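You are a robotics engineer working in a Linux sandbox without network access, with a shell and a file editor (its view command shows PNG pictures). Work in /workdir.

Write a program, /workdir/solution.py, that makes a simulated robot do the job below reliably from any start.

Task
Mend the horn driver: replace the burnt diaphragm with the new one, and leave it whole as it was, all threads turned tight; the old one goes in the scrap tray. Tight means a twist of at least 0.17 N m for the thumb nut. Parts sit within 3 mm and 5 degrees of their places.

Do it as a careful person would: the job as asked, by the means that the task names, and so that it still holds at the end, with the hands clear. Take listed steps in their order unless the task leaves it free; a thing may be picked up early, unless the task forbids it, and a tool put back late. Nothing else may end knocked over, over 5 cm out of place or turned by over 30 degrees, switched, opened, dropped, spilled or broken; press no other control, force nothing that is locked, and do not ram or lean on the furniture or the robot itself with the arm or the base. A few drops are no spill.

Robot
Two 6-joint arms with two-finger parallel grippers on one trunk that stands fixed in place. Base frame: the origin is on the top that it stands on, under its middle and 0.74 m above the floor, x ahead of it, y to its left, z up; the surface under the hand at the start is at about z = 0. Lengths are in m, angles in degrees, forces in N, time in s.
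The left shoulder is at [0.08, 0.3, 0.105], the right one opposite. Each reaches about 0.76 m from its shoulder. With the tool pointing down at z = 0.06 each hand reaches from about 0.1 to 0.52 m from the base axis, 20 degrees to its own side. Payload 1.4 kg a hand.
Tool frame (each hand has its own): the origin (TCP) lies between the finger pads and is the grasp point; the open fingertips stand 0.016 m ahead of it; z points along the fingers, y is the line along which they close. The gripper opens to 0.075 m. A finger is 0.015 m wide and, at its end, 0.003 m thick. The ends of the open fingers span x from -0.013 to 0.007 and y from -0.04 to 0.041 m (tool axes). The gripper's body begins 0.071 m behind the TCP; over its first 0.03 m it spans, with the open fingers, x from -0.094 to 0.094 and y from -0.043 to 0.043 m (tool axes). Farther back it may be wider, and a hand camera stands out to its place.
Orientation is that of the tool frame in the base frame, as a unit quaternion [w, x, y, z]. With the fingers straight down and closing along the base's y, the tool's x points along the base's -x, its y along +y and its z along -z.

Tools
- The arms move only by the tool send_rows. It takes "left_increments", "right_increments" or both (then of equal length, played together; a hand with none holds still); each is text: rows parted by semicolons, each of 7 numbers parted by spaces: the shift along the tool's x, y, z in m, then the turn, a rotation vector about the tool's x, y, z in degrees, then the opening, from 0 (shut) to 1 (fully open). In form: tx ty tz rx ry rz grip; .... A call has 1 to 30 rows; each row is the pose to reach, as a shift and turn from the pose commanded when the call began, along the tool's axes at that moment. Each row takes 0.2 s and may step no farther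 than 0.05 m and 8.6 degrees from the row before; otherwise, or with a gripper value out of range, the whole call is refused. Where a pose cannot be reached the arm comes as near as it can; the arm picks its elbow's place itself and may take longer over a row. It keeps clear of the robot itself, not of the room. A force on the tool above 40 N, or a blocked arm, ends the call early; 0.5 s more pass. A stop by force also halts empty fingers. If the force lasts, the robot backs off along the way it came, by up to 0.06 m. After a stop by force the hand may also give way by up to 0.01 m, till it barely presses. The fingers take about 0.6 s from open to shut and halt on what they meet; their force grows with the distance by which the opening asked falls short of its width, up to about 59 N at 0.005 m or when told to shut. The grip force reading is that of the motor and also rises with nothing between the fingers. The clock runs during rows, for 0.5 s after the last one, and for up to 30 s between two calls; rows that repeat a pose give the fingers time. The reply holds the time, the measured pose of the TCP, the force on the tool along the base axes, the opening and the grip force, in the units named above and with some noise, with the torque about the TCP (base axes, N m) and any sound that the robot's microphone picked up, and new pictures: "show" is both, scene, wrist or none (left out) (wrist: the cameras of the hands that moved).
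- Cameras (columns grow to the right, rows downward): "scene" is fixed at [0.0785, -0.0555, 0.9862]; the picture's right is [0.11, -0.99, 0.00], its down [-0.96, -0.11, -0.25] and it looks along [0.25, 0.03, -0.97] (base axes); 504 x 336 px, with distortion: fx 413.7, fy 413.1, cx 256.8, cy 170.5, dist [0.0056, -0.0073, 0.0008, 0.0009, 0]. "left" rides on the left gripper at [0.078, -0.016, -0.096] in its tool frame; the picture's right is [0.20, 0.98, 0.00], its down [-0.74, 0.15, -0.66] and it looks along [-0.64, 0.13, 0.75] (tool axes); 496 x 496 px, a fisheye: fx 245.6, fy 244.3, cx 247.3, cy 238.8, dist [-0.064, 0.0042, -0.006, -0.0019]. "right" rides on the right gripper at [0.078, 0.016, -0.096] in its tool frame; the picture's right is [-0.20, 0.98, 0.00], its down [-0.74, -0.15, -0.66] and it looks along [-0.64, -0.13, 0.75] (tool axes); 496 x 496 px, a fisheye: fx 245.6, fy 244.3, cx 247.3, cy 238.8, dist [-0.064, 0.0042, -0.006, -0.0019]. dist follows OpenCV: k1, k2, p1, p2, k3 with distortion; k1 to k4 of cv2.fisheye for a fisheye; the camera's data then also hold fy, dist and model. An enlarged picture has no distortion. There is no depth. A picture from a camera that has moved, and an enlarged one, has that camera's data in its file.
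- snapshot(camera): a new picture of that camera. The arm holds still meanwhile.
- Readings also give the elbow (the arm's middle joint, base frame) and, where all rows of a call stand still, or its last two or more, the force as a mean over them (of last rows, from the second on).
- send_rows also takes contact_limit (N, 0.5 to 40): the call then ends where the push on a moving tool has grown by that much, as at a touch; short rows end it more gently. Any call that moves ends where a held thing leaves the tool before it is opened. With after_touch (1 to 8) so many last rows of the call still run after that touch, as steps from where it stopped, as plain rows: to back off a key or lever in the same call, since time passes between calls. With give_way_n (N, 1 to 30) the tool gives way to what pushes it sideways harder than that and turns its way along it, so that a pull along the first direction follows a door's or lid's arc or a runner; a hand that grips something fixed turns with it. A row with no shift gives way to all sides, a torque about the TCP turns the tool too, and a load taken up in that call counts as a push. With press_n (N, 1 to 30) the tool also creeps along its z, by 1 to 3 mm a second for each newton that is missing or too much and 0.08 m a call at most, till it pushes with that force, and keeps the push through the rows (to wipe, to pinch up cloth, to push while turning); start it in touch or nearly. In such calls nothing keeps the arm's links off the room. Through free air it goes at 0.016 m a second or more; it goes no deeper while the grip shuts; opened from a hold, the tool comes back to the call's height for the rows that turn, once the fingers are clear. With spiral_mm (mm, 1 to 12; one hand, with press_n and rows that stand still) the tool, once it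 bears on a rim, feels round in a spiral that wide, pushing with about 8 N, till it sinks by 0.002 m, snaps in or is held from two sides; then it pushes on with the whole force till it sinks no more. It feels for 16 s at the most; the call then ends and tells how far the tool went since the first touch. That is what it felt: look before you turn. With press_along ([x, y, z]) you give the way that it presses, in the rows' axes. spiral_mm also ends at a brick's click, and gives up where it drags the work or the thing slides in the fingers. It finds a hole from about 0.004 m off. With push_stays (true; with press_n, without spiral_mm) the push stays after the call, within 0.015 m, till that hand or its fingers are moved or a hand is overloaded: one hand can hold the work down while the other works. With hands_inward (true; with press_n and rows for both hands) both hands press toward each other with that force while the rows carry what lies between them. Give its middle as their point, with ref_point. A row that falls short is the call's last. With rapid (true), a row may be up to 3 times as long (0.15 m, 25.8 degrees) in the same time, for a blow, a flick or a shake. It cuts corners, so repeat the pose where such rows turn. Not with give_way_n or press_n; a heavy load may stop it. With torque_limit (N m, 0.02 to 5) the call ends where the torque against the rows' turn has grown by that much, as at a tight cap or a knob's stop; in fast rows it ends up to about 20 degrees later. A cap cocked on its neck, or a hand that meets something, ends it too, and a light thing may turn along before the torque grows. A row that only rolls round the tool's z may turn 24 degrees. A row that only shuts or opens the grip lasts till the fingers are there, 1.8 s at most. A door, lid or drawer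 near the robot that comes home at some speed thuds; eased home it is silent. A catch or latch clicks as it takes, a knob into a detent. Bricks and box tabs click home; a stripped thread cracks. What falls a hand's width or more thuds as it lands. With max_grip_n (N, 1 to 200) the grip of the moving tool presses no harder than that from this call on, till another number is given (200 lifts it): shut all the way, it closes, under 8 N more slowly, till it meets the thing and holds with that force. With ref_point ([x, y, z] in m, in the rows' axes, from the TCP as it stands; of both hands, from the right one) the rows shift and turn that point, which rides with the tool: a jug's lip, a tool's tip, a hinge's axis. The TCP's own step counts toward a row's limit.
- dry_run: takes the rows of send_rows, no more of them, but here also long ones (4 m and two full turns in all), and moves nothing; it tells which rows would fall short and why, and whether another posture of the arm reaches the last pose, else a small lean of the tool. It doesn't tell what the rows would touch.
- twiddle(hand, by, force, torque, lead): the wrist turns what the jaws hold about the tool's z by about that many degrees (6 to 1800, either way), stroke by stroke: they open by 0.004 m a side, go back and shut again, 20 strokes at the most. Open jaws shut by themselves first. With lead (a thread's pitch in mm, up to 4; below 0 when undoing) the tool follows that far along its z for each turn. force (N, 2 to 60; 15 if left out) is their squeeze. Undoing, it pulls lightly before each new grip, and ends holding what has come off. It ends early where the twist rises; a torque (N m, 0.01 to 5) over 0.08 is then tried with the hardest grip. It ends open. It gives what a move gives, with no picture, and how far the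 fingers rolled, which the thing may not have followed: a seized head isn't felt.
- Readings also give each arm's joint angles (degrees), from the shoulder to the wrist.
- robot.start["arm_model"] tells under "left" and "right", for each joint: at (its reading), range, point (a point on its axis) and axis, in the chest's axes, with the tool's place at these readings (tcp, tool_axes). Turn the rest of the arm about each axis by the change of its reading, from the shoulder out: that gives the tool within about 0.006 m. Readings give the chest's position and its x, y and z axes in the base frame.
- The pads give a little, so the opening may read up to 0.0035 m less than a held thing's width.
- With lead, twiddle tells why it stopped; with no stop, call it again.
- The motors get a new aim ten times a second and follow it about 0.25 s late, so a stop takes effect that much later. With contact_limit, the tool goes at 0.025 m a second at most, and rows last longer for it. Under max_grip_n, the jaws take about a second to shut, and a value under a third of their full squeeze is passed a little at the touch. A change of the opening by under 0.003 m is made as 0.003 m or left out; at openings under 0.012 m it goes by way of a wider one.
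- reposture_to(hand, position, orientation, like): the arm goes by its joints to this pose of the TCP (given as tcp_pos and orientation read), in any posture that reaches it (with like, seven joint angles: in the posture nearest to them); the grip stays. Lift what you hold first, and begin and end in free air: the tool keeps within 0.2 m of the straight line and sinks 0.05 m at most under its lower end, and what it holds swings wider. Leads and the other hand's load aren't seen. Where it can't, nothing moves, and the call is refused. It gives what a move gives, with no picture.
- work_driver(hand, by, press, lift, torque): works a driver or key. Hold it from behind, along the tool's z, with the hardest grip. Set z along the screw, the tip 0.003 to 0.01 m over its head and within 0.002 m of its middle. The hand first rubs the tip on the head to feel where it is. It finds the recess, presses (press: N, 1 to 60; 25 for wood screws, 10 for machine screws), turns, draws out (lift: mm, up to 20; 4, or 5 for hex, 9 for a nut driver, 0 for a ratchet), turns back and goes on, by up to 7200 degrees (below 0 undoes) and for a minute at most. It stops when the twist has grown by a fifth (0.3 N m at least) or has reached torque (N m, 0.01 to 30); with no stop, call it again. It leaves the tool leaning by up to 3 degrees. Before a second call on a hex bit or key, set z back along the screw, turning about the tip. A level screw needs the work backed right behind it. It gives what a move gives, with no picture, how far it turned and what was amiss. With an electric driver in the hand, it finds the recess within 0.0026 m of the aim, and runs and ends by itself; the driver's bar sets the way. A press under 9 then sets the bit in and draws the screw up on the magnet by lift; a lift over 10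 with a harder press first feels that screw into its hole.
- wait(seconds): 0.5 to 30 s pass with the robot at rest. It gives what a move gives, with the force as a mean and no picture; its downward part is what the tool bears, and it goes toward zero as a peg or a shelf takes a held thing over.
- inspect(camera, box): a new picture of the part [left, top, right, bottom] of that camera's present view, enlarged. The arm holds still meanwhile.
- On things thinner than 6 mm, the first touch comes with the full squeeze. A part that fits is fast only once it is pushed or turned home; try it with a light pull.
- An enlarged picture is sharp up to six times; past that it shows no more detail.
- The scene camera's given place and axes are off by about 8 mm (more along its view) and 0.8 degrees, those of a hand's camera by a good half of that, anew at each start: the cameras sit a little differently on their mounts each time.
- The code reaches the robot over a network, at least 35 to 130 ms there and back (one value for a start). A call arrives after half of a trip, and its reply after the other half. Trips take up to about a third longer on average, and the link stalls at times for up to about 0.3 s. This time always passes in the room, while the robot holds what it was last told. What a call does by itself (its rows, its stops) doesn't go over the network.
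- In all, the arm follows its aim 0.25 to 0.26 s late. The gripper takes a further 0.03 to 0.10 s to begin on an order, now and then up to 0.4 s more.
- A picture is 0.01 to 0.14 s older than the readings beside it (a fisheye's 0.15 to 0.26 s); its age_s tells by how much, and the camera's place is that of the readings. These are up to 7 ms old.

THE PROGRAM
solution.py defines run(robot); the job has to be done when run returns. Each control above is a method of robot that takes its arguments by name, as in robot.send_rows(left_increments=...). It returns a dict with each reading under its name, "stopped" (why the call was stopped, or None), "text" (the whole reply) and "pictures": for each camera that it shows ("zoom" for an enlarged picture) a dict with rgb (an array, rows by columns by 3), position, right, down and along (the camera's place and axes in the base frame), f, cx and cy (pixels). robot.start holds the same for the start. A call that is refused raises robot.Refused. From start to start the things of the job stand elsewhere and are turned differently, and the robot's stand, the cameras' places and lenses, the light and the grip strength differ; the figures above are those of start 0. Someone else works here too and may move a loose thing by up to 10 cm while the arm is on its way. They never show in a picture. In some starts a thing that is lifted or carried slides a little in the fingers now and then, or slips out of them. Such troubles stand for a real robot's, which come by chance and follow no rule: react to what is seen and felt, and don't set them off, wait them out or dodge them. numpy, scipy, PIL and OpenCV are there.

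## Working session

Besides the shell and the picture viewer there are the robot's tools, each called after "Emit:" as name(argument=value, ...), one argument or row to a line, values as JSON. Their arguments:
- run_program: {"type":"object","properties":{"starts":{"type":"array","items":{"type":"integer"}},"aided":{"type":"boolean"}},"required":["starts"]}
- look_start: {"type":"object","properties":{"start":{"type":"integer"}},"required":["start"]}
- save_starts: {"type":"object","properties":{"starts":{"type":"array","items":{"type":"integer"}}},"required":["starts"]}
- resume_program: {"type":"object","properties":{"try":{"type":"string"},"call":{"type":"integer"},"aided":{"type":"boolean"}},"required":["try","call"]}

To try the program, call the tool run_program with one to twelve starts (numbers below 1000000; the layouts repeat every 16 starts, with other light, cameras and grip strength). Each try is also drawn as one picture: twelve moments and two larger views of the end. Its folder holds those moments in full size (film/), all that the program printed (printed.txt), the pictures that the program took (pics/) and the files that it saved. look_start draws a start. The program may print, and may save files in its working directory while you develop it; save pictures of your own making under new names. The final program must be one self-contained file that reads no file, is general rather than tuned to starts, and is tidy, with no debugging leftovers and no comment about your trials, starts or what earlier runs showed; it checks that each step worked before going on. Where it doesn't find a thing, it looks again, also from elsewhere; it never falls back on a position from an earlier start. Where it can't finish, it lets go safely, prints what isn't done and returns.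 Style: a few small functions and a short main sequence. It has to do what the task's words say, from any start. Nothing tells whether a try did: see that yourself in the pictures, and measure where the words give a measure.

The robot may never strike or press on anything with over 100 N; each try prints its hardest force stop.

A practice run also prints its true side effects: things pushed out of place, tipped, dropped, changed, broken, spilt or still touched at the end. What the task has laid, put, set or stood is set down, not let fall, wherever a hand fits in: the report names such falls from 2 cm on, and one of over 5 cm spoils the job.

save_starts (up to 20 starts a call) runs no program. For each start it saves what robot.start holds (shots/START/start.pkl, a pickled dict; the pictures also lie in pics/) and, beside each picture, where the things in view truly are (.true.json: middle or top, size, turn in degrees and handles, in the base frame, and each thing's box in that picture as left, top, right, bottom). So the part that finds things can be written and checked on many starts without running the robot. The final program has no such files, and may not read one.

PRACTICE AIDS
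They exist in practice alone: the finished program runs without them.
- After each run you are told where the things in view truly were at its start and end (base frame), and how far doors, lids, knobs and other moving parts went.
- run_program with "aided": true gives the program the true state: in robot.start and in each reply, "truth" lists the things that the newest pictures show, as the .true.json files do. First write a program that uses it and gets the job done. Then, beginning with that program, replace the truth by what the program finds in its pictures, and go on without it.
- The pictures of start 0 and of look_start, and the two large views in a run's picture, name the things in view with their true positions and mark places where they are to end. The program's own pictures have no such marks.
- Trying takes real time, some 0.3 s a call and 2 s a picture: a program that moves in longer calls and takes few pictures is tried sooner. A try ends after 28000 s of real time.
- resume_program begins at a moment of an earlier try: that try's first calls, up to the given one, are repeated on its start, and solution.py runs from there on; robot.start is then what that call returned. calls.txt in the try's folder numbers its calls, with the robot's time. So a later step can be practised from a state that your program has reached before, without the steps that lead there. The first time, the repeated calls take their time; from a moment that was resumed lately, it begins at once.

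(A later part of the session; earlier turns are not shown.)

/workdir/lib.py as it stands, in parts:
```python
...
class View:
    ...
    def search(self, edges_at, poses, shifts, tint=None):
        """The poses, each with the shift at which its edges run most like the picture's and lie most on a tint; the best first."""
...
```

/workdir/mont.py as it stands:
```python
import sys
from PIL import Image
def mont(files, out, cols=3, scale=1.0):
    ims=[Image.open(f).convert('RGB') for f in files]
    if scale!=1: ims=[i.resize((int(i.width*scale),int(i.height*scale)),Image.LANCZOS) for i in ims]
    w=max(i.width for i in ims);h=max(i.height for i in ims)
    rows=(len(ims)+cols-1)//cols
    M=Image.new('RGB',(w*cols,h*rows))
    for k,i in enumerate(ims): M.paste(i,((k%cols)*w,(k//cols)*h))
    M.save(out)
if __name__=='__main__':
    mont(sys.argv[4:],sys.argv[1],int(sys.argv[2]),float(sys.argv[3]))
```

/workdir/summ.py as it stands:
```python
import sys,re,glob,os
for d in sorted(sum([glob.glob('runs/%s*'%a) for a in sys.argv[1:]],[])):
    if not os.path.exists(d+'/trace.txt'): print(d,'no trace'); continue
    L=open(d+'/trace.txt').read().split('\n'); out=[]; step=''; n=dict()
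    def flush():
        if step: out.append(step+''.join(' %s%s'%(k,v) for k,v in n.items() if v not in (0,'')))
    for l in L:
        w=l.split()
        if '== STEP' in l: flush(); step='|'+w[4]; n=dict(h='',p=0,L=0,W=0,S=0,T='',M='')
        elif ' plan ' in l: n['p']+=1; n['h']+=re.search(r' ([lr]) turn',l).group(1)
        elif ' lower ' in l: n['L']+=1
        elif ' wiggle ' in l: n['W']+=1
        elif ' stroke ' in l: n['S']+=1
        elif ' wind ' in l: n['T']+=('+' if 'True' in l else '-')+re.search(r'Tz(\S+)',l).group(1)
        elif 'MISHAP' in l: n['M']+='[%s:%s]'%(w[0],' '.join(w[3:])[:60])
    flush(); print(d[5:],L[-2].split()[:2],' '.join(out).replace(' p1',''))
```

Emit:
run_program(
  starts=[33,34,35,36,37,38,39,40],
)

```text
start 33: the program ran to its end; ended at 1247 s after 754 calls; force stops 0; side effects: none; picture: runs/051_start33/film.png
truly, at the start (base frame, m): horn driver magnet middle [0.297, -0.009, 0.05], turned -125.0 degrees; new diaphragm middle [0.122, 0.143, 0.023], turned -55.0 degrees; back cover middle [0.304, -0.014, 0.078], turned -125.0 degrees; thumb nut middle [0.344, -0.042, 0.086], turned -125.0 degrees; thumb nut middle [0.302, 0.049, 0.086], turned -125.0 degrees; thumb nut middle [0.244, -0.033, 0.086], turned -125.0 degrees; scrap top [0.33, -0.245, 0.016], turned -90.0 degrees; orange band t-shirt middle [0.394, 0.395, 0.04], its own corners (two of the hem, then the upper outer ends) [[0.396, 0.325, 0.001], [0.362, 0.404, 0.002], [0.491, 0.406, 0.001], [0.324, 0.337, 0.001]], the middle of its top edge [0.451, 0.468, 0.009], 16% lying open; scrap tray middle [0.33, -0.245, 0.025], turned -90.0 degrees; yellow patch lead middle [0.391, -0.395, 0.003]; yellow patch plug middle [0.257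, -0.381, 0.007], turned -101.0 degrees; green patch lead middle [0.391, -0.46, 0.003]; yellow patch plug middle [0.257, -0.409, 0.007], turned -167.0 degrees; green patch plug middle [0.257, -0.446, 0.007], turned -127.0 degrees; green patch plug middle [0.257, -0.474, 0.007], turned -100.0 degrees; horn driver leaflet middle [0.612, -0.06, 0.133], turned -74.0 degrees
truly, at the end (base frame, m): horn driver magnet middle [0.297, -0.009, 0.05], turned -125.0 degrees; new diaphragm middle [0.297, -0.009, 0.069], turned -41.0 degrees; back cover middle [0.305, -0.013, 0.078], turned -125.0 degrees; thumb nut middle [0.344, -0.042, 0.086], turned 137.0 degrees; thumb nut middle [0.302, 0.049, 0.086], turned 138.0 degrees; thumb nut middle [0.244, -0.033, 0.086], turned -74.0 degrees; burnt diaphragm middle [0.327, -0.245, 0.027], turned -164.0 degrees; scrap top [0.33, -0.245, 0.016], turned -90.0 degrees; scrap tray middle [0.33, -0.245, 0.025], turned -90.0 degrees; yellow patch plug middle [0.257, -0.381, 0.007], turned -101.0 degrees; yellow patch plug middle [0.257, -0.409, 0.007], turned -167.0 degrees; orange band t-shirt middle [0.394, 0.395, 0.04], its own corners (two of the hem, then the upper outer ends) [[0.396, 0.325, 0.001], [0.362, 0.404, 0.002], [0.491, 0.406, 0.001], [0.324, 0.337, 0.001]], the middle of its top edge [0.451, 0.468, 0.009], 16% lying open; green patch plug middle [0.257, -0.446, 0.007], turned -127.0 degrees; yellow patch lead middle [0.391, -0.395, 0.003]; green patch plug middle [0.257, -0.474, 0.007], turned -100.0 degrees; green patch lead middle [0.391, -0.46, 0.003]
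The driver is mended.

start 34: the program ran to its end; ended at 1275 s after 785 calls; force stops 0; side effects: none; picture: runs/051_start34/film.png
truly, at the start (base frame, m): horn driver magnet middle [0.255, -0.061, 0.05], turned -107.0 degrees; new diaphragm middle [0.155, 0.125, 0.023], turned -41.0 degrees; back cover middle [0.263, -0.064, 0.078], turned -107.0 degrees; thumb nut middle [0.31, -0.079, 0.086], turned -107.0 degrees; thumb nut middle [0.242, -0.005, 0.086], turned -107.0 degrees; thumb nut middle [0.212, -0.101, 0.086], turned -107.0 degrees; scrap top [0.335, -0.254, 0.016], turned -91.0 degrees; scrap tray middle [0.335, -0.254, 0.025], turned -91.0 degrees; orange band t-shirt middle [0.394, 0.395, 0.04], its own corners (two of the hem, then the upper outer ends) [[0.396, 0.325, 0.001], [0.362, 0.404, 0.002], [0.491, 0.406, 0.001], [0.324, 0.337, 0.001]], the middle of its top edge [0.451, 0.467, 0.009], 16% lying open; yellow patch lead middle [0.391, -0.395, 0.003]; yellow patch plug middle [0.257, -0.381, 0.007], turned -101.0 degrees; green patch lead middle [0.391, -0.46, 0.003]; yellow patch plug middle [0.257, -0.409, 0.007], turned -167.0 degrees; green patch plug middle [0.257, -0.446, 0.007], turned -127.0 degrees; green patch plug middle [0.257, -0.474, 0.007], turned -100.0 degrees; driver board middle [0.277, -0.019, 0.006], turned -91.0 degrees
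truly, at the end (base frame, m): horn driver magnet middle [0.254, -0.062, 0.05], turned -108.0 degrees; new diaphragm middle [0.254, -0.061, 0.069], turned -43.0 degrees; back cover middle [0.263, -0.065, 0.078], turned -107.0 degrees; thumb nut middle [0.309, -0.079, 0.086], turned -44.0 degrees; thumb nut middle [0.242, -0.005, 0.086], turned -53.0 degrees; thumb nut middle [0.211, -0.101, 0.086], turned -35.0 degrees; burnt diaphragm middle [0.333, -0.255, 0.027], turned -148.0 degrees; scrap top [0.335, -0.254, 0.016], turned -91.0 degrees; scrap tray middle [0.335, -0.254, 0.025], turned -91.0 degrees; yellow patch plug middle [0.257, -0.381, 0.007], turned -101.0 degrees; yellow patch plug middle [0.257, -0.409, 0.007], turned -167.0 degrees; orange band t-shirt middle [0.394, 0.395, 0.04], its own corners (two of the hem, then the upper outer ends) [[0.396, 0.325, 0.001], [0.362, 0.404, 0.002], [0.491, 0.406, 0.001], [0.324, 0.337, 0.001]], the middle of its top edge [0.451, 0.467, 0.009], 16% lying open; green patch plug middle [0.257, -0.446, 0.007], turned -127.0 degrees; yellow patch lead middle [0.391, -0.395, 0.003]; green patch plug middle [0.257, -0.474, 0.007], turned -100.0 degrees; green patch lead middle [0.391, -0.46, 0.003]
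The driver is mended.

start 35: the program ran to its end; ended at 1228 s after 978 calls; force stops 0; side effects: none; picture: runs/051_start35/film.png
truly, at the start (base frame, m): horn driver magnet middle [0.325, -0.057, 0.05], turned -110.0 degrees; new diaphragm middle [0.107, 0.147, 0.019], turned -135.0 degrees; back cover middle [0.334, -0.061, 0.078], turned -110.0 degrees; thumb nut middle [0.379, -0.078, 0.086], turned -110.0 degrees; thumb nut middle [0.315, 0.0, 0.086], turned -110.0 degrees; thumb nut middle [0.28, -0.094, 0.086], turned -110.0 degrees; scrap top [0.33, -0.245, 0.016], turned -90.0 degrees; orange band t-shirt middle [0.394, 0.395, 0.04], its own corners (two of the hem, then the upper outer ends) [[0.396, 0.325, 0.001], [0.362, 0.404, 0.002], [0.491, 0.406, 0.001], [0.324, 0.337, 0.001]], the middle of its top edge [0.451, 0.468, 0.009], 16% lying open; scrap tray middle [0.33, -0.245, 0.025], turned -90.0 degrees; yellow patch lead middle [0.391, -0.395, 0.003]; yellow patch plug middle [0.257, -0.381, 0.007], turned -101.0 degrees; green patch lead middle [0.391, -0.46, 0.003]; yellow patch plug middle [0.257, -0.409, 0.007], turned -167.0 degrees; green patch plug middle [0.257, -0.446, 0.007], turned -127.0 degrees; green patch plug middle [0.257, -0.474, 0.007], turned -100.0 degrees; horn driver leaflet middle [0.608, -0.048, 0.133], turned -107.0 degrees
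truly, at the end (base frame, m): horn driver magnet middle [0.324, -0.058, 0.05], turned -111.0 degrees; new diaphragm middle [0.325, -0.058, 0.069], turned -149.0 degrees; back cover middle [0.332, -0.062, 0.078], turned -110.0 degrees; thumb nut middle [0.379, -0.079, 0.086], turned -46.0 degrees; thumb nut middle [0.315, -0.001, 0.086], turned -43.0 degrees; thumb nut middle [0.28, -0.095, 0.086], turned -43.0 degrees; burnt diaphragm middle [0.331, -0.245, 0.027], turned -140.0 degrees; scrap top [0.33, -0.245, 0.016], turned -90.0 degrees; scrap tray middle [0.33, -0.245, 0.025], turned -90.0 degrees; yellow patch plug middle [0.257, -0.381, 0.007], turned -101.0 degrees; yellow patch plug middle [0.257, -0.409, 0.007], turned -167.0 degrees; orange band t-shirt middle [0.394, 0.395, 0.04], its own corners (two of the hem, then the upper outer ends) [[0.396, 0.325, 0.001], [0.362, 0.404, 0.002], [0.491, 0.406, 0.001], [0.324, 0.337, 0.001]], the middle of its top edge [0.451, 0.468, 0.009], 16% lying open; green patch plug middle [0.257, -0.446, 0.007], turned -127.0 degrees; yellow patch lead middle [0.391, -0.395, 0.003]; green patch plug middle [0.257, -0.474, 0.007], turned -100.0 degrees; green patch lead middle [0.391, -0.46, 0.003]
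The driver is mended.

start 36: the program ran to its end; ended at 1281 s after 823 calls; force stops 0; side effects: none; picture: runs/051_start36/film.png
truly, at the start (base frame, m): horn driver magnet middle [0.214, -0.059, 0.05], turned -95.0 degrees; new diaphragm middle [0.104, 0.101, 0.018], turned -71.0 degrees; back cover middle [0.223, -0.059, 0.078], turned -95.0 degrees; thumb nut middle [0.272, -0.063, 0.086], turned -95.0 degrees; thumb nut middle [0.189, -0.006, 0.086], turned -95.0 degrees; thumb nut middle [0.181, -0.106, 0.086], turned -95.0 degrees; scrap top [0.33, -0.245, 0.016], turned -90.0 degrees; orange band t-shirt middle [0.394, 0.395, 0.04], its own corners (two of the hem, then the upper outer ends) [[0.396, 0.325, 0.001], [0.362, 0.404, 0.002], [0.491, 0.406, 0.001], [0.324, 0.337, 0.001]], the middle of its top edge [0.451, 0.467, 0.009], 16% lying open; scrap tray middle [0.33, -0.245, 0.025], turned -90.0 degrees; yellow patch lead middle [0.391, -0.395, 0.003]; yellow patch plug middle [0.257, -0.381, 0.007], turned -101.0 degrees; green patch lead middle [0.391, -0.46, 0.003]; yellow patch plug middle [0.257, -0.409, 0.007], turned -167.0 degrees; green patch plug middle [0.257, -0.446, 0.007], turned -127.0 degrees; green patch plug middle [0.257, -0.474, 0.007], turned -100.0 degrees; horn driver leaflet middle [0.602, -0.134, 0.133], turned -91.0 degrees
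truly, at the end (base frame, m): horn driver magnet middle [0.213, -0.059, 0.05], turned -95.0 degrees; new diaphragm middle [0.213, -0.058, 0.069], turned -87.0 degrees; back cover middle [0.223, -0.06, 0.078], turned -96.0 degrees; thumb nut middle [0.271, -0.064, 0.086], turned -43.0 degrees; thumb nut middle [0.189, -0.006, 0.086], turned -21.0 degrees; thumb nut middle [0.18, -0.106, 0.086], turned -10.0 degrees; burnt diaphragm middle [0.339, -0.25, 0.027], turned -139.0 degrees; scrap top [0.33, -0.245, 0.016], turned -90.0 degrees; yellow patch plug middle [0.257, -0.381, 0.007], turned -101.0 degrees; scrap tray middle [0.33, -0.245, 0.025], turned -90.0 degrees; yellow patch plug middle [0.257, -0.409, 0.007], turned -167.0 degrees; orange band t-shirt middle [0.394, 0.395, 0.04], its own corners (two of the hem, then the upper outer ends) [[0.396, 0.325, 0.001], [0.362, 0.404, 0.002], [0.491, 0.406, 0.001], [0.324, 0.337, 0.001]], the middle of its top edge [0.451, 0.468, 0.009], 16% lying open; green patch plug middle [0.257, -0.446, 0.007], turned -127.0 degrees; green patch plug middle [0.257, -0.474, 0.007], turned -100.0 degrees; yellow patch lead middle [0.391, -0.395, 0.003]; green patch lead middle [0.391, -0.46, 0.003]
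The driver is mended.

start 37: the program ran to its end; ended at 1198 s after 737 calls; force stops 0; side effects: none; picture: runs/051_start37/film.png
truly, at the start (base frame, m): horn driver magnet middle [0.227, -0.053, 0.05], turned -79.0 degrees; new diaphragm middle [0.114, 0.085, 0.021], turned 94.0 degrees; back cover middle [0.237, -0.051, 0.078], turned -79.0 degrees; thumb nut middle [0.284, -0.042, 0.086], turned -79.0 degrees; thumb nut middle [0.19, -0.009, 0.086], turned -79.0 degrees; thumb nut middle [0.208, -0.107, 0.086], turned -79.0 degrees; scrap top [0.33, -0.245, 0.016], turned -90.0 degrees; orange band t-shirt middle [0.394, 0.395, 0.04], its own corners (two of the hem, then the upper outer ends) [[0.396, 0.325, 0.002], [0.362, 0.404, 0.002], [0.491, 0.406, 0.001], [0.324, 0.337, 0.001]], the middle of its top edge [0.451, 0.468, 0.009], 16% lying open; scrap tray middle [0.33, -0.245, 0.025], turned -90.0 degrees; yellow patch lead middle [0.391, -0.395, 0.003]; yellow patch plug middle [0.257, -0.381, 0.007], turned -101.0 degrees; green patch lead middle [0.391, -0.46, 0.003]; yellow patch plug middle [0.257, -0.409, 0.007], turned -167.0 degrees; horn driver leaflet middle [0.557, -0.13, 0.133], turned -95.0 degrees; green patch plug middle [0.257, -0.446, 0.007], turned -127.0 degrees; green patch plug middle [0.257, -0.474, 0.007], turned -100.0 degrees
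truly, at the end (base frame, m): horn driver magnet middle [0.227, -0.053, 0.05], turned -80.0 degrees; new diaphragm middle [0.228, -0.052, 0.069], turned 80.0 degrees; back cover middle [0.236, -0.051, 0.078], turned -80.0 degrees; thumb nut middle [0.284, -0.043, 0.086], turned -175.0 degrees; thumb nut middle [0.19, -0.009, 0.086], turned -23.0 degrees; thumb nut middle [0.207, -0.107, 0.086], turned -176.0 degrees; burnt diaphragm middle [0.332, -0.246, 0.027], turned -124.0 degrees; scrap top [0.33, -0.245, 0.016], turned -90.0 degrees; scrap tray middle [0.33, -0.245, 0.025], turned -90.0 degrees; yellow patch plug middle [0.257, -0.381, 0.007], turned -101.0 degrees; orange band t-shirt middle [0.394, 0.395, 0.04], its own corners (two of the hem, then the upper outer ends) [[0.396, 0.325, 0.001], [0.362, 0.404, 0.002], [0.491, 0.406, 0.001], [0.324, 0.337, 0.001]], the middle of its top edge [0.451, 0.468, 0.009], 16% lying open; yellow patch plug middle [0.257, -0.409, 0.007], turned -167.0 degrees; green patch plug middle [0.257, -0.446, 0.007], turned -127.0 degrees; yellow patch lead middle [0.391, -0.395, 0.003]; green patch plug middle [0.257, -0.474, 0.007], turned -100.0 degrees; green patch lead middle [0.391, -0.46, 0.003]
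The driver is mended.

start 38: the program ran to its end; ended at 1229 s after 679 calls; force stops 0; side effects: none; picture: runs/051_start38/film.png
truly, at the start (base frame, m): horn driver magnet middle [0.282, -0.036, 0.05], turned -66.0 degrees; new diaphragm middle [0.145, 0.136, 0.017], turned 12.0 degrees; back cover middle [0.291, -0.032, 0.078], turned -66.0 degrees; thumb nut middle [0.335, -0.013, 0.086], turned -66.0 degrees; thumb nut middle [0.236, -0.001, 0.086], turned -66.0 degrees; thumb nut middle [0.276, -0.094, 0.086], turned -66.0 degrees; scrap top [0.38, -0.245, 0.016], turned -90.0 degrees; scrap tray middle [0.38, -0.245, 0.025], turned -90.0 degrees; orange band t-shirt middle [0.444, 0.395, 0.04], its own corners (two of the hem, then the upper outer ends) [[0.446, 0.325, 0.001], [0.412, 0.404, 0.002], [0.541, 0.406, 0.001], [0.374, 0.337, 0.001]], the middle of its top edge [0.501, 0.468, 0.009], 16% lying open; yellow patch lead middle [0.441, -0.395, 0.003]; yellow patch plug middle [0.307, -0.381, 0.007], turned -101.0 degrees; yellow patch plug middle [0.307, -0.409, 0.007], turned -167.0 degrees; green patch plug middle [0.307, -0.446, 0.007], turned -127.0 degrees; green patch lead middle [0.441, -0.46, 0.003]; green patch plug middle [0.307, -0.474, 0.007], turned -100.0 degrees; horn driver leaflet middle [0.603, -0.088, 0.133], turned -96.0 degrees
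truly, at the end (base frame, m): horn driver magnet middle [0.282, -0.035, 0.05], turned -66.0 degrees; new diaphragm middle [0.283, -0.035, 0.069], turned 18.0 degrees; back cover middle [0.291, -0.032, 0.078], turned -66.0 degrees; thumb nut middle [0.336, -0.012, 0.086], turned 6.0 degrees; thumb nut middle [0.236, -0.001, 0.086], turned -13.0 degrees; thumb nut middle [0.276, -0.093, 0.086], turned 79.0 degrees; burnt diaphragm middle [0.384, -0.251, 0.027], turned -109.0 degrees; scrap top [0.38, -0.245, 0.016], turned -90.0 degrees; yellow patch plug middle [0.307, -0.381, 0.007], turned -101.0 degrees; scrap tray middle [0.38, -0.245, 0.025], turned -90.0 degrees; yellow patch plug middle [0.307, -0.409, 0.007], turned -167.0 degrees; green patch plug middle [0.307, -0.446, 0.007], turned -127.0 degrees; orange band t-shirt middle [0.444, 0.395, 0.04], its own corners (two of the hem, then the upper outer ends) [[0.446, 0.325, 0.001], [0.412, 0.404, 0.002], [0.541, 0.406, 0.001], [0.374, 0.337, 0.001]], the middle of its top edge [0.501, 0.468, 0.009], 16% lying open; green patch plug middle [0.307, -0.474, 0.007], turned -100.0 degrees; yellow patch lead middle [0.441, -0.395, 0.003]; green patch lead middle [0.441, -0.46, 0.003]
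The driver is mended.

start 39: the program ran to its end; ended at 1687 s after 1101 calls; force stops 0; side effects: none; picture: runs/051_start39/film.png
truly, at the start (base frame, m): horn driver magnet middle [0.345, -0.029, 0.05], turned -91.0 degrees; new diaphragm middle [0.165, 0.049, 0.021], turned -110.0 degrees; back cover middle [0.354, -0.029, 0.078], turned -91.0 degrees; thumb nut middle [0.403, -0.03, 0.086], turned -91.0 degrees; thumb nut middle [0.317, 0.022, 0.086], turned -91.0 degrees; thumb nut middle [0.315, -0.079, 0.086], turned -91.0 degrees; scrap top [0.38, -0.245, 0.016], turned -90.0 degrees; scrap tray middle [0.38, -0.245, 0.025], turned -90.0 degrees; orange band t-shirt middle [0.444, 0.395, 0.04], its own corners (two of the hem, then the upper outer ends) [[0.446, 0.325, 0.001], [0.412, 0.404, 0.002], [0.541, 0.406, 0.001], [0.374, 0.337, 0.001]], the middle of its top edge [0.501, 0.468, 0.009], 16% lying open; yellow patch lead middle [0.441, -0.395, 0.003]; yellow patch plug middle [0.307, -0.381, 0.007], turned -101.0 degrees; yellow patch plug middle [0.307, -0.409, 0.007], turned -167.0 degrees; green patch plug middle [0.307, -0.446, 0.007], turned -127.0 degrees; green patch lead middle [0.441, -0.46, 0.003]; green patch plug middle [0.307, -0.474, 0.007], turned -100.0 degrees; driver board middle [0.32, -0.01, 0.006], turned -90.0 degrees
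truly, at the end (base frame, m): horn driver magnet middle [0.345, -0.029, 0.05], turned -91.0 degrees; new diaphragm middle [0.346, -0.029, 0.069], turned -38.0 degrees; back cover middle [0.355, -0.03, 0.078], turned -91.0 degrees; thumb nut middle [0.403, -0.03, 0.086], turned 179.0 degrees; thumb nut middle [0.317, 0.021, 0.086], turned -41.0 degrees; thumb nut middle [0.316, -0.079, 0.086], turned 178.0 degrees; burnt diaphragm middle [0.385, -0.252, 0.027], turned -126.0 degrees; scrap top [0.38, -0.245, 0.016], turned -90.0 degrees; yellow patch plug middle [0.307, -0.381, 0.007], turned -101.0 degrees; yellow patch plug middle [0.307, -0.409, 0.007], turned -167.0 degrees; scrap tray middle [0.38, -0.245, 0.025], turned -90.0 degrees; green patch plug middle [0.307, -0.446, 0.007], turned -127.0 degrees; green patch plug middle [0.307, -0.474, 0.007], turned -100.0 degrees; orange band t-shirt middle [0.444, 0.395, 0.04], its own corners (two of the hem, then the upper outer ends) [[0.446, 0.325, 0.001], [0.412, 0.404, 0.002], [0.541, 0.406, 0.001], [0.374, 0.337, 0.001]], the middle of its top edge [0.501, 0.468, 0.009], 16% lying open; yellow patch lead middle [0.441, -0.395, 0.003]; blue patch lead middle [0.1, -0.465, 0.003]
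the back cover does not go onto its seat; trying again
the back cover does not go onto its seat; trying again
The driver is mended.

start 40: the program ran to its end; ended at 1156 s after 810 calls; force stops 0; side effects: none; picture: runs/051_start40/film.png
truly, at the start (base frame, m): horn driver magnet middle [0.328, -0.04, 0.05], turned -124.0 degrees; new diaphragm middle [0.169, 0.026, 0.023], turned -166.0 degrees; back cover middle [0.336, -0.045, 0.078], turned -124.0 degrees; thumb nut middle [0.377, -0.073, 0.086], turned -124.0 degrees; thumb nut middle [0.332, 0.018, 0.086], turned -124.0 degrees; thumb nut middle [0.276, -0.066, 0.086], turned -124.0 degrees; scrap top [0.334, -0.279, 0.016], turned -90.0 degrees; scrap tray middle [0.334, -0.279, 0.025], turned -90.0 degrees; orange band t-shirt middle [0.394, 0.395, 0.04], its own corners (two of the hem, then the upper outer ends) [[0.396, 0.325, 0.001], [0.362, 0.404, 0.002], [0.491, 0.406, 0.001], [0.324, 0.337, 0.001]], the middle of its top edge [0.451, 0.468, 0.009], 16% lying open; yellow patch lead middle [0.391, -0.395, 0.003]; yellow patch plug middle [0.257, -0.381, 0.007], turned -101.0 degrees; green patch lead middle [0.391, -0.46, 0.003]; yellow patch plug middle [0.257, -0.409, 0.007], turned -167.0 degrees; green patch plug middle [0.257, -0.446, 0.007], turned -127.0 degrees; green patch plug middle [0.257, -0.474, 0.007], turned -100.0 degrees; driver board middle [0.273, -0.044, 0.006], turned -90.0 degrees
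truly, at the end (base frame, m): horn driver magnet middle [0.328, -0.041, 0.05], turned -124.0 degrees; new diaphragm middle [0.327, -0.041, 0.069], turned 168.0 degrees; back cover middle [0.336, -0.046, 0.078], turned -123.0 degrees; thumb nut middle [0.376, -0.073, 0.086], turned -52.0 degrees; thumb nut middle [0.332, 0.017, 0.086], turned 141.0 degrees; thumb nut middle [0.276, -0.066, 0.086], turned 135.0 degrees; burnt diaphragm middle [0.333, -0.281, 0.027], turned -162.0 degrees; scrap top [0.334, -0.279, 0.016], turned -90.0 degrees; scrap tray middle [0.334, -0.279, 0.025], turned -90.0 degrees; yellow patch plug middle [0.257, -0.381, 0.007], turned -101.0 degrees; yellow patch plug middle [0.257, -0.409, 0.007], turned -167.0 degrees; orange band t-shirt middle [0.394, 0.395, 0.04], its own corners (two of the hem, then the upper outer ends) [[0.396, 0.325, 0.001], [0.362, 0.404, 0.002], [0.491, 0.406, 0.001], [0.324, 0.337, 0.001]], the middle of its top edge [0.451, 0.468, 0.009], 16% lying open; green patch plug middle [0.257, -0.446, 0.007], turned -127.0 degrees; yellow patch lead middle [0.391, -0.395, 0.003]; green patch plug middle [0.257, -0.474, 0.007], turned -100.0 degrees; green patch lead middle [0.391, -0.46, 0.003]
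The driver is mended.
```

```bash
cd /workdir; python3 summ.py 051 | cut -c1-330; awk '/== STEP 8/{p=1} /== STEP 9/{p=0} p{print}' runs/051_start39/trace.txt | grep -v wiggle | cut -c1-150 | head -64
```

```text
051_start33 ['752', '1244'] |1 M[7:the driver is not in view] |2 hr L1 S12 |3 hl L1 S12 |4 hr L1 S13 |5 hr L1 |6 hr L1 |7 hl L1 |8 hr L1 |9 hr L1 S13 T+0.44 |10 hl L2 W3 S13 T+0.43 |11 hr L1 S13 T+0.48 |12
051_start34 ['783', '1272'] |1 |2 hr L1 S13 |3 hl L1 S13 |4 hr L1 S13 |5 hr L1 |6 hr L1 |7 hl L1 |8 hr L1 |9 hr L2 W2 S13 T+0.45 |10 hl L1 S13 T+0.45 |11 hr L2 W4 S13 T+0.43 |12
051_start35 ['976', '1224'] |1 |2 hr L1 S13 |3 hl L1 S13 |4 hr L1 S13 |5 hr L1 |6 hr L1 |7 hl L1 |8 hr L1 |9 hr L1 S13 T+0.41 |10 hl L2 W1 S13 T+0.46 |11 hr L1 S13 T+0.45 |12
051_start36 ['821', '1278'] |1 |2 hr L1 S13 |3 hl L1 S13 |4 hr L1 S13 |5 hr L1 |6 hr L1 |7 hl L1 |8 hr L2 W1 |9 hr L1 S13 T-0.28+0.44 |10 hl L1 S14 T-0.25+0.44 |11 hr L1 S13 T+0.42 |12
051_start37 ['735', '1195'] |1 |2 hr L1 S12 |3 hl L1 S13 |4 hr L1 S12 |5 hr L1 |6 hr L1 |7 hl L1 |8 hr L1 |9 hr L1 S13 T+0.47 |10 hl L1 S13 T+0.47 |11 hr L2 W4 S13 T+0.45 |12
051_start38 ['677', '1226'] |1 M[7:the driver is not in view] |2 hl L1 S13 |3 hl L1 S13 |4 hr L1 S13 |5 hr L1 |6 hr L1 |7 hl L1 |8 hr L1 |9 hl L1 S13 T+0.44 |10 hl L1 S13 T+0.48 |11 hr L2 W2 S13 T+0.42 |12
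051_start39 ['1099', '1684'] |1 |2 hr L1 S12 |3 hl L1 S13 |4 hr L1 S12 |5 hr L1 |6 hr L1 |7 hr L1 |8 hr L24 W67 M[630:the back cover does not go onto its seat][742:the back cover does not go onto its seat] |9 hr L1 S13 T-0.36+0.47 |10 hl L1 S13 T+0.54 |11 hr L2 W3 S13 T+0.41 |12
051_start40 ['808', '1153'] |1 |2 hr L1 S13 |3 hl L1 S12 |4 hr L1 S12 |5 hr L1 |6 hr L1 |7 hr L1 |8 hr L2 W3 |9 hr L1 S13 T+0.43 |10 hl L2 W2 S13 T+0.43 |11 hr L1 S13 T+0.45 |12
 492  617 == STEP 8 put_on back cover
 492  617  plan back cover r turn -25 lean 12 [275.0 -183.0 10.0] t0.0 y-15.0
 495  624   grip 70 r [273.0 -183.2 119.3] F[0.3 0.6 0.8] Tz0.00 w70.4 
 498  626   fit back cover on the bench f45 0.72 d[-0.4 0.7 -0.2] [274.6 -182.3 9.8] t0.8 y-15.4
 498  626   note back cover on the bench [274.6 -182.3 9.8] t0.0 y-15.4
 502  631   grip 46 r [273.6 -183.1 46.6] F[ 1.4 -0.9  2.5] Tz0.00 w50.7 
 504  633   pull True 46.6: 47.2/-3 49.6/-4
 507  636   fit back cover in the hand f46 0.69 d[-0.8 -0.2 0.2] [267.7 -185.2 41.2] t1.7 y-15.1
 507  636   held [6.5 -0.3 36.2] [-12.13   0.27] r [266.9 -184.2 78.0] F[ 0.3 -0.4 -3.3] Tz-0.02 w50.7 
 511  642   sight r f47 0.50 [-2.4 2.3 3.4] [ 1.11 -0.17  1.49]
 512  642   fit back cover in the hand f48 0.71 d[0.0 0.0 -0.1] [359.7 -16.0 103.1] t1.0 y-1.8
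 512  642   held [6.5 -0.3 36.3] [-12.2    0.22] r [358.3 -15.6 139.9] F[-0.7 -2.3 -2.7] Tz0.03 w50.7 
 516  646   sight r f49 0.49 [0.4 -1.1 -0.3] [-0.3  -0.13 -0.23]
 517  646   fit back cover in the hand f50 0.70 d[0.2 0.1 0.0] [362.2 -17.7 91.8] t0.8 y0.5
 517  646   held [6.2 -0.3 36.3] [-11.84   0.12] r [360.7 -18.5 128.6] F[ 1.1  2.1 -2. ] Tz0.00 w50.6 
 524  653   lower 33.0 from [0.5 0.1 33.8] to [0.1 -0.0 33.0] r [360.3 -17.5 127.8] F[1.  1.1 2.8] Tz-0.03 w50.5 
 528  662   lower 31.5 from [-0.1 -1.1 31.7] to [-0.5 -0.8 31.5] r [359.7 -18.3 126.3] F[3.5 2.5 2.7] Tz-0.11 w50.4 
 533  671   sight r f51 0.47 [0.7 -0.5 0.1] [0.43 0.03 0.33]
 534  671   fit back cover in the hand f52 0.69 d[-1.2 -0.3 0.2] [360.9 -20.2 90.8] t2.9 y1.3
 534  671   held [7.4 -0.2 35.8] [-14.    -0.01] r [361.0 -19.6 127.4] F[-0.1  0.3 -2.9] Tz0.01 w50.2 
 540  677   lower 32.6 from [-0.2 0.5 35.4] to [-1.0 0.6 32.6] r [359.0 -16.9 127.2] F[0.2 1.9 4.9] Tz-0.06 w50.2 
 547  692   sight r f53 0.42 [-1.4 0.4 0.5] [-0.34 -0.44 -0.15]
 548  692   fit back cover in the hand f54 0.70 d[0.8 0.4 -0.1] [359.0 -15.6 91.1] t1.8 y0.8
 548  692   held [6.6 -0.0 36.1] [-12.35  -0.26] r [356.6 -16.2 127.7] F[ 0.3  0.7 -2.1] Tz0.02 w50.0 
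 554  698   sight r f55 0.48 [1.0 0.0 -0.7] [-0.08  0.59  0.02]
 555  698   fit back cover in the hand f56 0.70 d[0.2 0.0 -0.0] [364.1 -16.1 91.4] t0.2 y0.9
 555  698   held [6.5 -0.1 36.2] [-12.01  -0.27] r [362.8 -16.2 128.1] F[2.  2.  0.4] Tz-0.03 w50.0 
 558  702   lower 32.7 from [-0.3 -0.3 33.3] to [-0.5 0.0 32.7] r [360.8 -16.4 127.5] F[1.4 2.5 4.8] Tz0.01 w50.0 
 565  718   sight r f57 0.44 [0.1 0.4 0.2] [ 0.38 -0.03  0.3 ]
 566  718   fit back cover in the hand f58 0.70 d[0.1 -0.1 0.0] [362.2 -14.5 91.7] t0.3 y1.4
 566  718   held [6.4 -0.2 36.2] [-11.8  -0.1] r [360.7 -14.5 128.4] F[ 1.1  1.4 -1.6] Tz0.01 w50.0 
 572  723   sight r f59 0.49 [-1.0 0.4 0.3] [-0.01 -0.08 -0.27]
 573  723   fit back cover in the hand f60 0.69 d[0.1 0.0 0.0] [359.3 -18.1 92.0] t0.4 y-0.7
 573  723   held [6.3 -0.2 36.2] [-11.62  -0.09] r [357.8 -18.2 128.7] F[ 1.7  1.  -2.1] Tz-0.03 w50.0 
 578  729   lower 32.7 from [0.6 -0.4 34.3] to [1.3 -0.6 32.7] r [360.7 -18.9 127.4] F[2.4 1.9 6. ] Tz-0.04 w50.0 
 588  748   lower 4.6 from [0.8 1.7 29.6] to [-0.4 1.8 4.6] r [359.0 -16.5 99.3] F[0.2 2.1 2.9] Tz-0.13 w50.0 
 591  752   sight r f61 0.47 [1.5 -0.6 0.3] [-0.21  0.17  0.33]
 592  752   fit back cover in the hand f62 0.70 d[-0.4 -0.1 0.1] [362.5 -18.0 93.8] t0.8 y-1.4
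 592  752   held [6.6 -0.2 36.0] [-12.33  -0.04] r [361.7 -18.2 130.5] F[-1.5 -1.6 -2.4] Tz-0.02 w50.0 
 597  758   lower 33.8 from [-0.1 -0.5 34.5] to [-0.2 0.1 33.8] r [361.0 -18.3 128.4] F[2.9 1.8 4.3] Tz0.05 w50.0 
 602  770   lower 31.7 from [-1.2 1.0 32.4] to [-1.7 0.9 31.7] r [359.6 -17.4 126.3] F[1.2 1.5 1.1] Tz-0.02 w50.0 
 609  780   lower 4.7 from [-0.5 1.9 28.1] to [-1.1 1.5 4.7] r [360.2 -16.9 99.3] F[1.2 1.9 3. ] Tz-0.10 w50.0 
 612  783   sight r f63 0.50 [-0.8 0.1 -0.1] [-0.05 -0.37 -0.65]
 613  783   fit back cover in the hand f64 0.70 d[-0.4 -0.0 -0.0] [359.1 -18.7 95.6] t0.3 y-0.3
 613  783   held [7.0 -0.2 36.0] [-12.98  -0.07] r [357.9 -18.9 132.2] F[-1.6 -1.5 -3.4] Tz-0.01 w50.0 
 617  787   sight r f65 0.50 [-0.9 -0.2 -0.0] [-0.11 -0.06  0.13]
 618  787   fit back cover in the hand f66 0.69 d[-0.0 -0.0 -0.0] [359.8 -16.8 92.1] t0.2 y1.0
 618  787   held [7.0 -0.2 36.0] [-13.    -0.08] r [358.4 -17.1 128.7] F[-1.5 -2.1 -2.2] Tz-0.01 w50.0 
 625  795   lower 33.3 from [0.3 1.0 33.9] to [0.3 0.6 33.3] r [359.5 -15.9 127.9] F[1.1 3.8 7.2] Tz0.06 w50.0 
 630  809  MISHAP the back cover does not go onto its seat
 634  814  RECOVERED l [280.3 299.5 165.8] F[-1.   0.5 -0.4] Tz0.02 w35.7  r [358.1 -19.7 128.2] F[-1.2 -1.1 -3. ] Tz-0.02 w50.0 
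 638  816   sight r f67 0.49 [0.8 0.2 -0.7] [0.11 0.29 0.13]
 639  816   fit back cover in the hand f68 0.70 d[-0.0 0.0 -0.0] [362.6 -17.9 100.8] t0.5 y-0.4
 639  816   held [7.0 -0.2 36.0] [-12.98  -0.09] r [361.5 -18.1 137.5] F[ 0.  -0.5 -2.6] Tz-0.01 w50.0 
 643  820   sight r f69 0.48 [-0.5 0.4 0.2] [ 0.12 -0.03  0.04]
 644  820   fit back cover in the hand f70 0.70 d[0.0 0.0 0.0] [361.3 -16.5 91.9] t0.1 y-0.2
 644  820   held [7.0 -0.2 36.0] [-12.95  -0.08] r [359.9 -16.6 128.6] F[ 1.3  1.7 -1.7] Tz0.00 w50.0 
 648  825   lower 34.3 from [-0.3 -0.3 33.8] to [0.4 0.4 34.3] r [360.6 -17.0 129.0] F[2.1 1.9 2.9] Tz0.00 w50.0 
 655  840   sight r f71 0.50 [0.5 -0.4 -0.3] [-0.16  0.03  0.03]
 656  840   fit back cover in the hand f72 0.70 d[-0.1 -0.0 -0.0] [363.1 -18.4 92.7] t0.1 y0.0
 656  840   held [7.1 -0.2 36.0] [-13.12  -0.08] r [361.7 -18.5 129.4] F[ 1.6  1.2 -2.1] Tz0.01 w50.0 
 664  849   lower 33.1 from [0.6 0.0 34.6] to [-0.4 -1.0 33.1] r [359.9 -18.4 127.7] F[1.5 3.  4.1] Tz-0.03 w50.0 
 671  864   sight r f73 0.47 [-0.3 0.3 0.3] [ 0.34 -0.17  0.27]
 672  864   fit back cover in the hand f74 0.70 d[-0.2 -0.1 0.0] [360.6 -18.7 90.9] t1.0 y-0.3
```

```bash
cd /workdir; cat > t72.py <<'E'
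import glob,re,sys
import numpy as np
for d in sorted(glob.glob('runs/%s*'%sys.argv[1])):
    A=[]
    for l in open(d+'/trace.txt'):
        m=re.search(r'swing (\S+) \[(.*?)\] n(\d+) \[(.*?)\]',l)
        if m: A.append([*map(float,m.group(2).split()),int(m.group(3)),*map(float,m.group(4).split())])
    A=np.array(A); print(d[5:],len(A),'before max',np.abs(A[:,:3]).max(0),'n',np.bincount(A[:,3].astype(int)),'after max',np.abs(A[:,4:]).max(0))
E
python3 t72.py 051
```

```text
051_start33 79 before max [2.7 2.8 2.3] n [64 13  2] after max [2.  1.9 2.3]
051_start34 81 before max [2.5 2.9 3.6] n [66  7  7  0  0  1] after max [2.3 1.8 3.6]
051_start35 81 before max [3.3 3.6 1.8] n [62 15  4] after max [1.9 1.9 2.4]
051_start36 82 before max [2.4 2.8 2.7] n [67  5 10] after max [1.9 1.8 2.7]
051_start37 79 before max [3.1 2.8 1.6] n [64  9  6] after max [2.  1.7 1.6]
051_start38 81 before max [2.2 3.4 3.9] n [68  9  4] after max [1.7 1.9 3. ]
051_start39 79 before max [2.7 3.2 3.1] n [63 10  5  1] after max [1.9 1.9 3.3]
051_start40 79 before max [1.9 4.1 3. ] n [65 10  4] after max [1.9 1.7 3. ]
```

```bash
cd /workdir; awk '/== STEP 8/{p=1} /== STEP 9/{p=0} p{print}' runs/051_start39/trace.txt | grep -v "wiggle\|held \|in the hand" | cut -c1-130 | tail -42; python3 mont.py v/a.png 3 0.6 runs/051_start39/f047.jpg runs/051_start39/f049.jpg runs/051_start39/f050.jpg; cat > t73.py <<'E'
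import glob,re,sys
import numpy as np
for d in sorted(glob.glob('runs/044*')+glob.glob('runs/048*')+glob.glob('runs/05*')):
    try: L=open(d+'/trace.txt').read().split('\n')
    except: continue
    kind=None; out={}
    for l in L:
        if '== STEP' in l: kind='cover' if 'put_on back' in l else 'ring' if 'put_on new' in l else None
        elif kind and ' lower ' in l: out.setdefault(kind,[]).append(re.search(r'lower (\S+)',l).group(1))
        elif kind and ' sight ' in l: out.setdefault(kind,[]).append('s'+l.split()[5])
    if out: print(d[5:],'ring',*out.get('ring',[])[:6],'| cover',*out.get('cover',[])[:9])
E
python3 t73.py
```

```text
 634  814  RECOVERED l [280.3 299.5 165.8] F[-1.   0.5 -0.4] Tz0.02 w35.7  r [358.1 -19.7 128.2] F[-1.2 -1.1 -3. ] Tz-0.02 w50.0 
 638  816   sight r f67 0.49 [0.8 0.2 -0.7] [0.11 0.29 0.13]
 643  820   sight r f69 0.48 [-0.5 0.4 0.2] [ 0.12 -0.03  0.04]
 648  825   lower 34.3 from [-0.3 -0.3 33.8] to [0.4 0.4 34.3] r [360.6 -17.0 129.0] F[2.1 1.9 2.9] Tz0.00 w50.0 
 655  840   sight r f71 0.50 [0.5 -0.4 -0.3] [-0.16  0.03  0.03]
 664  849   lower 33.1 from [0.6 0.0 34.6] to [-0.4 -1.0 33.1] r [359.9 -18.4 127.7] F[1.5 3.  4.1] Tz-0.03 w50.0 
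 671  864   sight r f73 0.47 [-0.3 0.3 0.3] [ 0.34 -0.17  0.27]
 679  872   lower 33.1 from [0.3 1.1 34.3] to [-0.1 1.2 33.1] r [361.1 -15.3 127.8] F[1.  2.3 4.5] Tz0.01 w50.0 
 686  887   sight r f75 0.48 [0.6 -0.4 -0.1] [-0.23  0.2  -0.07]
 693  892   sight r f77 0.48 [-0.2 0.7 0.5] [ 0.07 -0.22  0.02]
 706  905   lower 4.5 from [0.5 0.6 33.6] to [0.5 1.3 4.5] r [359.7 -17.1 99.2] F[0.5 2.7 4.8] Tz-0.10 w50.0 
 713  922   sight r f79 0.49 [-1.2 1.6 0.6] [-0.07  0.04 -0.22]
 718  927   lower 33.3 from [-0.4 0.2 34.3] to [0.0 -0.0 33.3] r [361.2 -18.4 128.0] F[1.7 1.7 4.2] Tz0.01 w50.0 
 725  942   sight r f81 0.49 [1.8 -1.5 -1.0] [-0.29  0.08 -0.18]
 731  947   sight r f83 0.47 [-1.7 0.1 0.4] [ 0.14 -0.12  0.28]
 737  952   lower 33.2 from [0.2 -0.1 34.7] to [0.0 -0.2 33.2] r [359.3 -16.6 127.8] F[1.  2.6 5.8] Tz-0.02 w50.0 
 742  967  MISHAP the back cover does not go onto its seat
 746  972  RECOVERED l [281.2 298.5 169.6] F[ 0.7  0.  -0.9] Tz0.02 w35.7  r [358.4 -18.9 128.7] F[ 0.5  0.9 -1.8] Tz0.01 w50.0 
 750  974   sight r f85 0.50 [0.8 0.3 -0.2] [-0.13  0.3  -0.23]
 755  979   sight r f87 0.47 [-0.2 0.2 -0.0] [ 0.65 -0.12  0.4 ]
 758  982   lower 34.2 from [-0.2 0.1 33.8] to [-1.2 -0.1 34.2] r [359.0 -17.5 128.9] F[1.4 2.5 2.4] Tz-0.03 w50.0 
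 765  997   sight r f89 0.48 [-0.2 -0.6 -0.2] [-0.39 -0.15 -0.27]
 772 1003   lower 32.9 from [0.1 0.2 34.1] to [1.7 0.7 32.9] r [361.9 -16.7 127.6] F[1.3 2.2 3.3] Tz-0.01 w50.0 
 779 1018   sight r f91 0.47 [1.0 0.1 -0.1] [-0.02  0.27  0.  ]
 787 1026   lower 33.8 from [0.9 3.4 34.9] to [0.7 4.3 33.8] r [362.0 -12.1 128.6] F[1.5 2.4 3. ] Tz-0.02 w50.0 
 793 1038   sight r f93 0.47 [-0.4 -0.0 0.1] [ 0.16 -0.12  0.16]
 802 1046   sight r f95 0.47 [-0.6 0.2 0.9] [ 0.07 -0.13 -0.09]
 805 1049   lower 33.1 from [-0.4 -0.6 33.8] to [-0.5 -0.3 33.1] r [358.7 -18.7 127.8] F[2.2 1.2 8.1] Tz-0.05 w50.0 
 814 1068   lower 4.6 from [0.9 2.1 28.3] to [-0.3 1.7 4.6] r [359.0 -16.7 99.3] F[-0.2  3.   2.4] Tz-0.01 w50.0 
 817 1072   sight r f97 0.46 [0.3 -0.5 -0.1] [-0.33  0.02  0.03]
 823 1076   sight r f99 0.47 [-0.0 0.7 -0.0] [ 0.16  0.3  -0.02]
 826 1080   lower 33.8 from [-0.2 0.5 32.9] to [-0.8 -0.1 33.8] r [360.4 -18.5 128.5] F[1.7 1.4 3.5] Tz0.01 w50.0 
 834 1090   lower 4.8 from [-1.3 1.8 32.4] to [-1.6 1.7 4.8] r [359.7 -16.7 99.4] F[0.5 1.4 3.7] Tz-0.08 w50.0 
 840 1104   sight r f101 0.63 [1.6 -0.6 -5.1] [-1.77  1.32 -1.88]
 845 1108   sight r f103 0.67 [0.8 -1.0 0.3] [-0.06  0.11 -0.58]
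 855 1118   lower -0.7 from [0.4 -0.5 33.8] to [1.0 -0.8 -0.7] r [360.3 -17.3 94.0] F[1.3 2.4 1.2] Tz0.01 w50.0 
 857 1120   grip 64 r [361.3 -17.3 95.6] F[ 0.   0.1 -0.3] Tz0.05 w64.1 
 857 1120   note back cover on the driver [361.6 -17.3 58.0] t0.0 y-0.0
 860 1123   sight r f105 0.59 [-1.4 0.8 2.2] [ 0.68 -0.97  0.39]
 861 1123   fit back cover on the driver f106 0.68 d[-0.0 -0.1 0.3] [361.5 -17.3 58.3] t0.3 y-0.2
 861 1123   note back cover on the driver [361.6 -17.3 58.3] t0.0 y-0.0
 861 1123 == CP 8 call 861
044_start19 ring s0.72 s0.69 1.0 s0.75 | cover s0.72 s0.72 -1.0 s0.66
044_start20 ring s0.63 s0.62 0.1 s0.69 | cover s0.72 s0.72 28.7 -1.0 s0.68
044_start21 ring s0.71 s0.78 -0.8 s0.73 | cover s0.68 s0.71 -0.6 s0.60
044_start23 ring s0.66 s0.76 -0.7 s0.63 | cover s0.42 s0.65 s0.70 -1.4 s0.63
044_start24 ring s0.71 s0.73 0.0 s0.74 | cover s0.75 s0.79 0.6 s0.62
044_start25 ring s0.60 s0.65 -0.8 s0.60 | cover s0.59 s0.60 0.1 s0.59
044_start26 ring s0.67 s0.73 -0.5 s0.69 | cover s0.72 -0.9 s0.67
048_start17 ring s0.69 s0.78 -0.9 s0.75 | cover s0.68 s0.70 -0.4 s0.63
048_start23 ring s0.66 s0.68 0.3 s0.73 | cover s0.71 s0.73 10.8 -0.2 s0.66
048_start27 ring s0.65 s0.70 -0.8 s0.65 | cover s0.72 s0.72 -0.6 s0.64
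048_start28 ring s0.62 s0.66 0.8 s0.62 | cover s0.70 s0.67 -0.5 s0.67
048_start29 ring s0.75 s0.77 0.0 s0.77 | cover s0.83 s0.82 -0.4 s0.71
048_start30 ring s0.69 s0.73 -1.0 s0.73 | cover s0.70 s0.74 -0.0 s0.61
048_start31 ring s0.71 s0.74 -0.0 s0.77 | cover s0.71 s0.73 -0.7 s0.70
048_start32 ring s0.64 s0.69 -1.2 s0.72 | cover s0.68 s0.69 -2.1 s0.64
051_start33 ring s0.67 s0.76 -0.1 s0.65 | cover s0.71 s0.72 0.5 s0.55
051_start34 ring s0.67 s0.71 -0.8 s0.68 | cover s0.78 s0.75 -0.4 s0.67
051_start35 ring s0.72 s0.76 -0.1 s0.76 | cover s0.77 s0.75 -0.5 s0.64
051_start36 ring s0.74 s0.78 -0.2 s0.79 | cover s0.62 s0.61 29.7 -0.8 s0.60
051_start37 ring s0.63 s0.62 1.5 s0.54 | cover s0.60 s0.59 -1.4 s0.61
051_start38 ring s0.72 s0.80 -0.5 s0.65 | cover s0.74 s0.71 -1.5 s0.70
051_start39 ring s0.61 s0.65 0.4 s0.62 | cover s0.50 s0.49 33.0 31.5 s0.47 32.6 s0.42 s0.48 32.7
051_start40 ring s0.71 s0.72 -0.7 s0.66 | cover s0.72 s0.75 29.8 s0.72 s0.72 -0.9 s0.71
```

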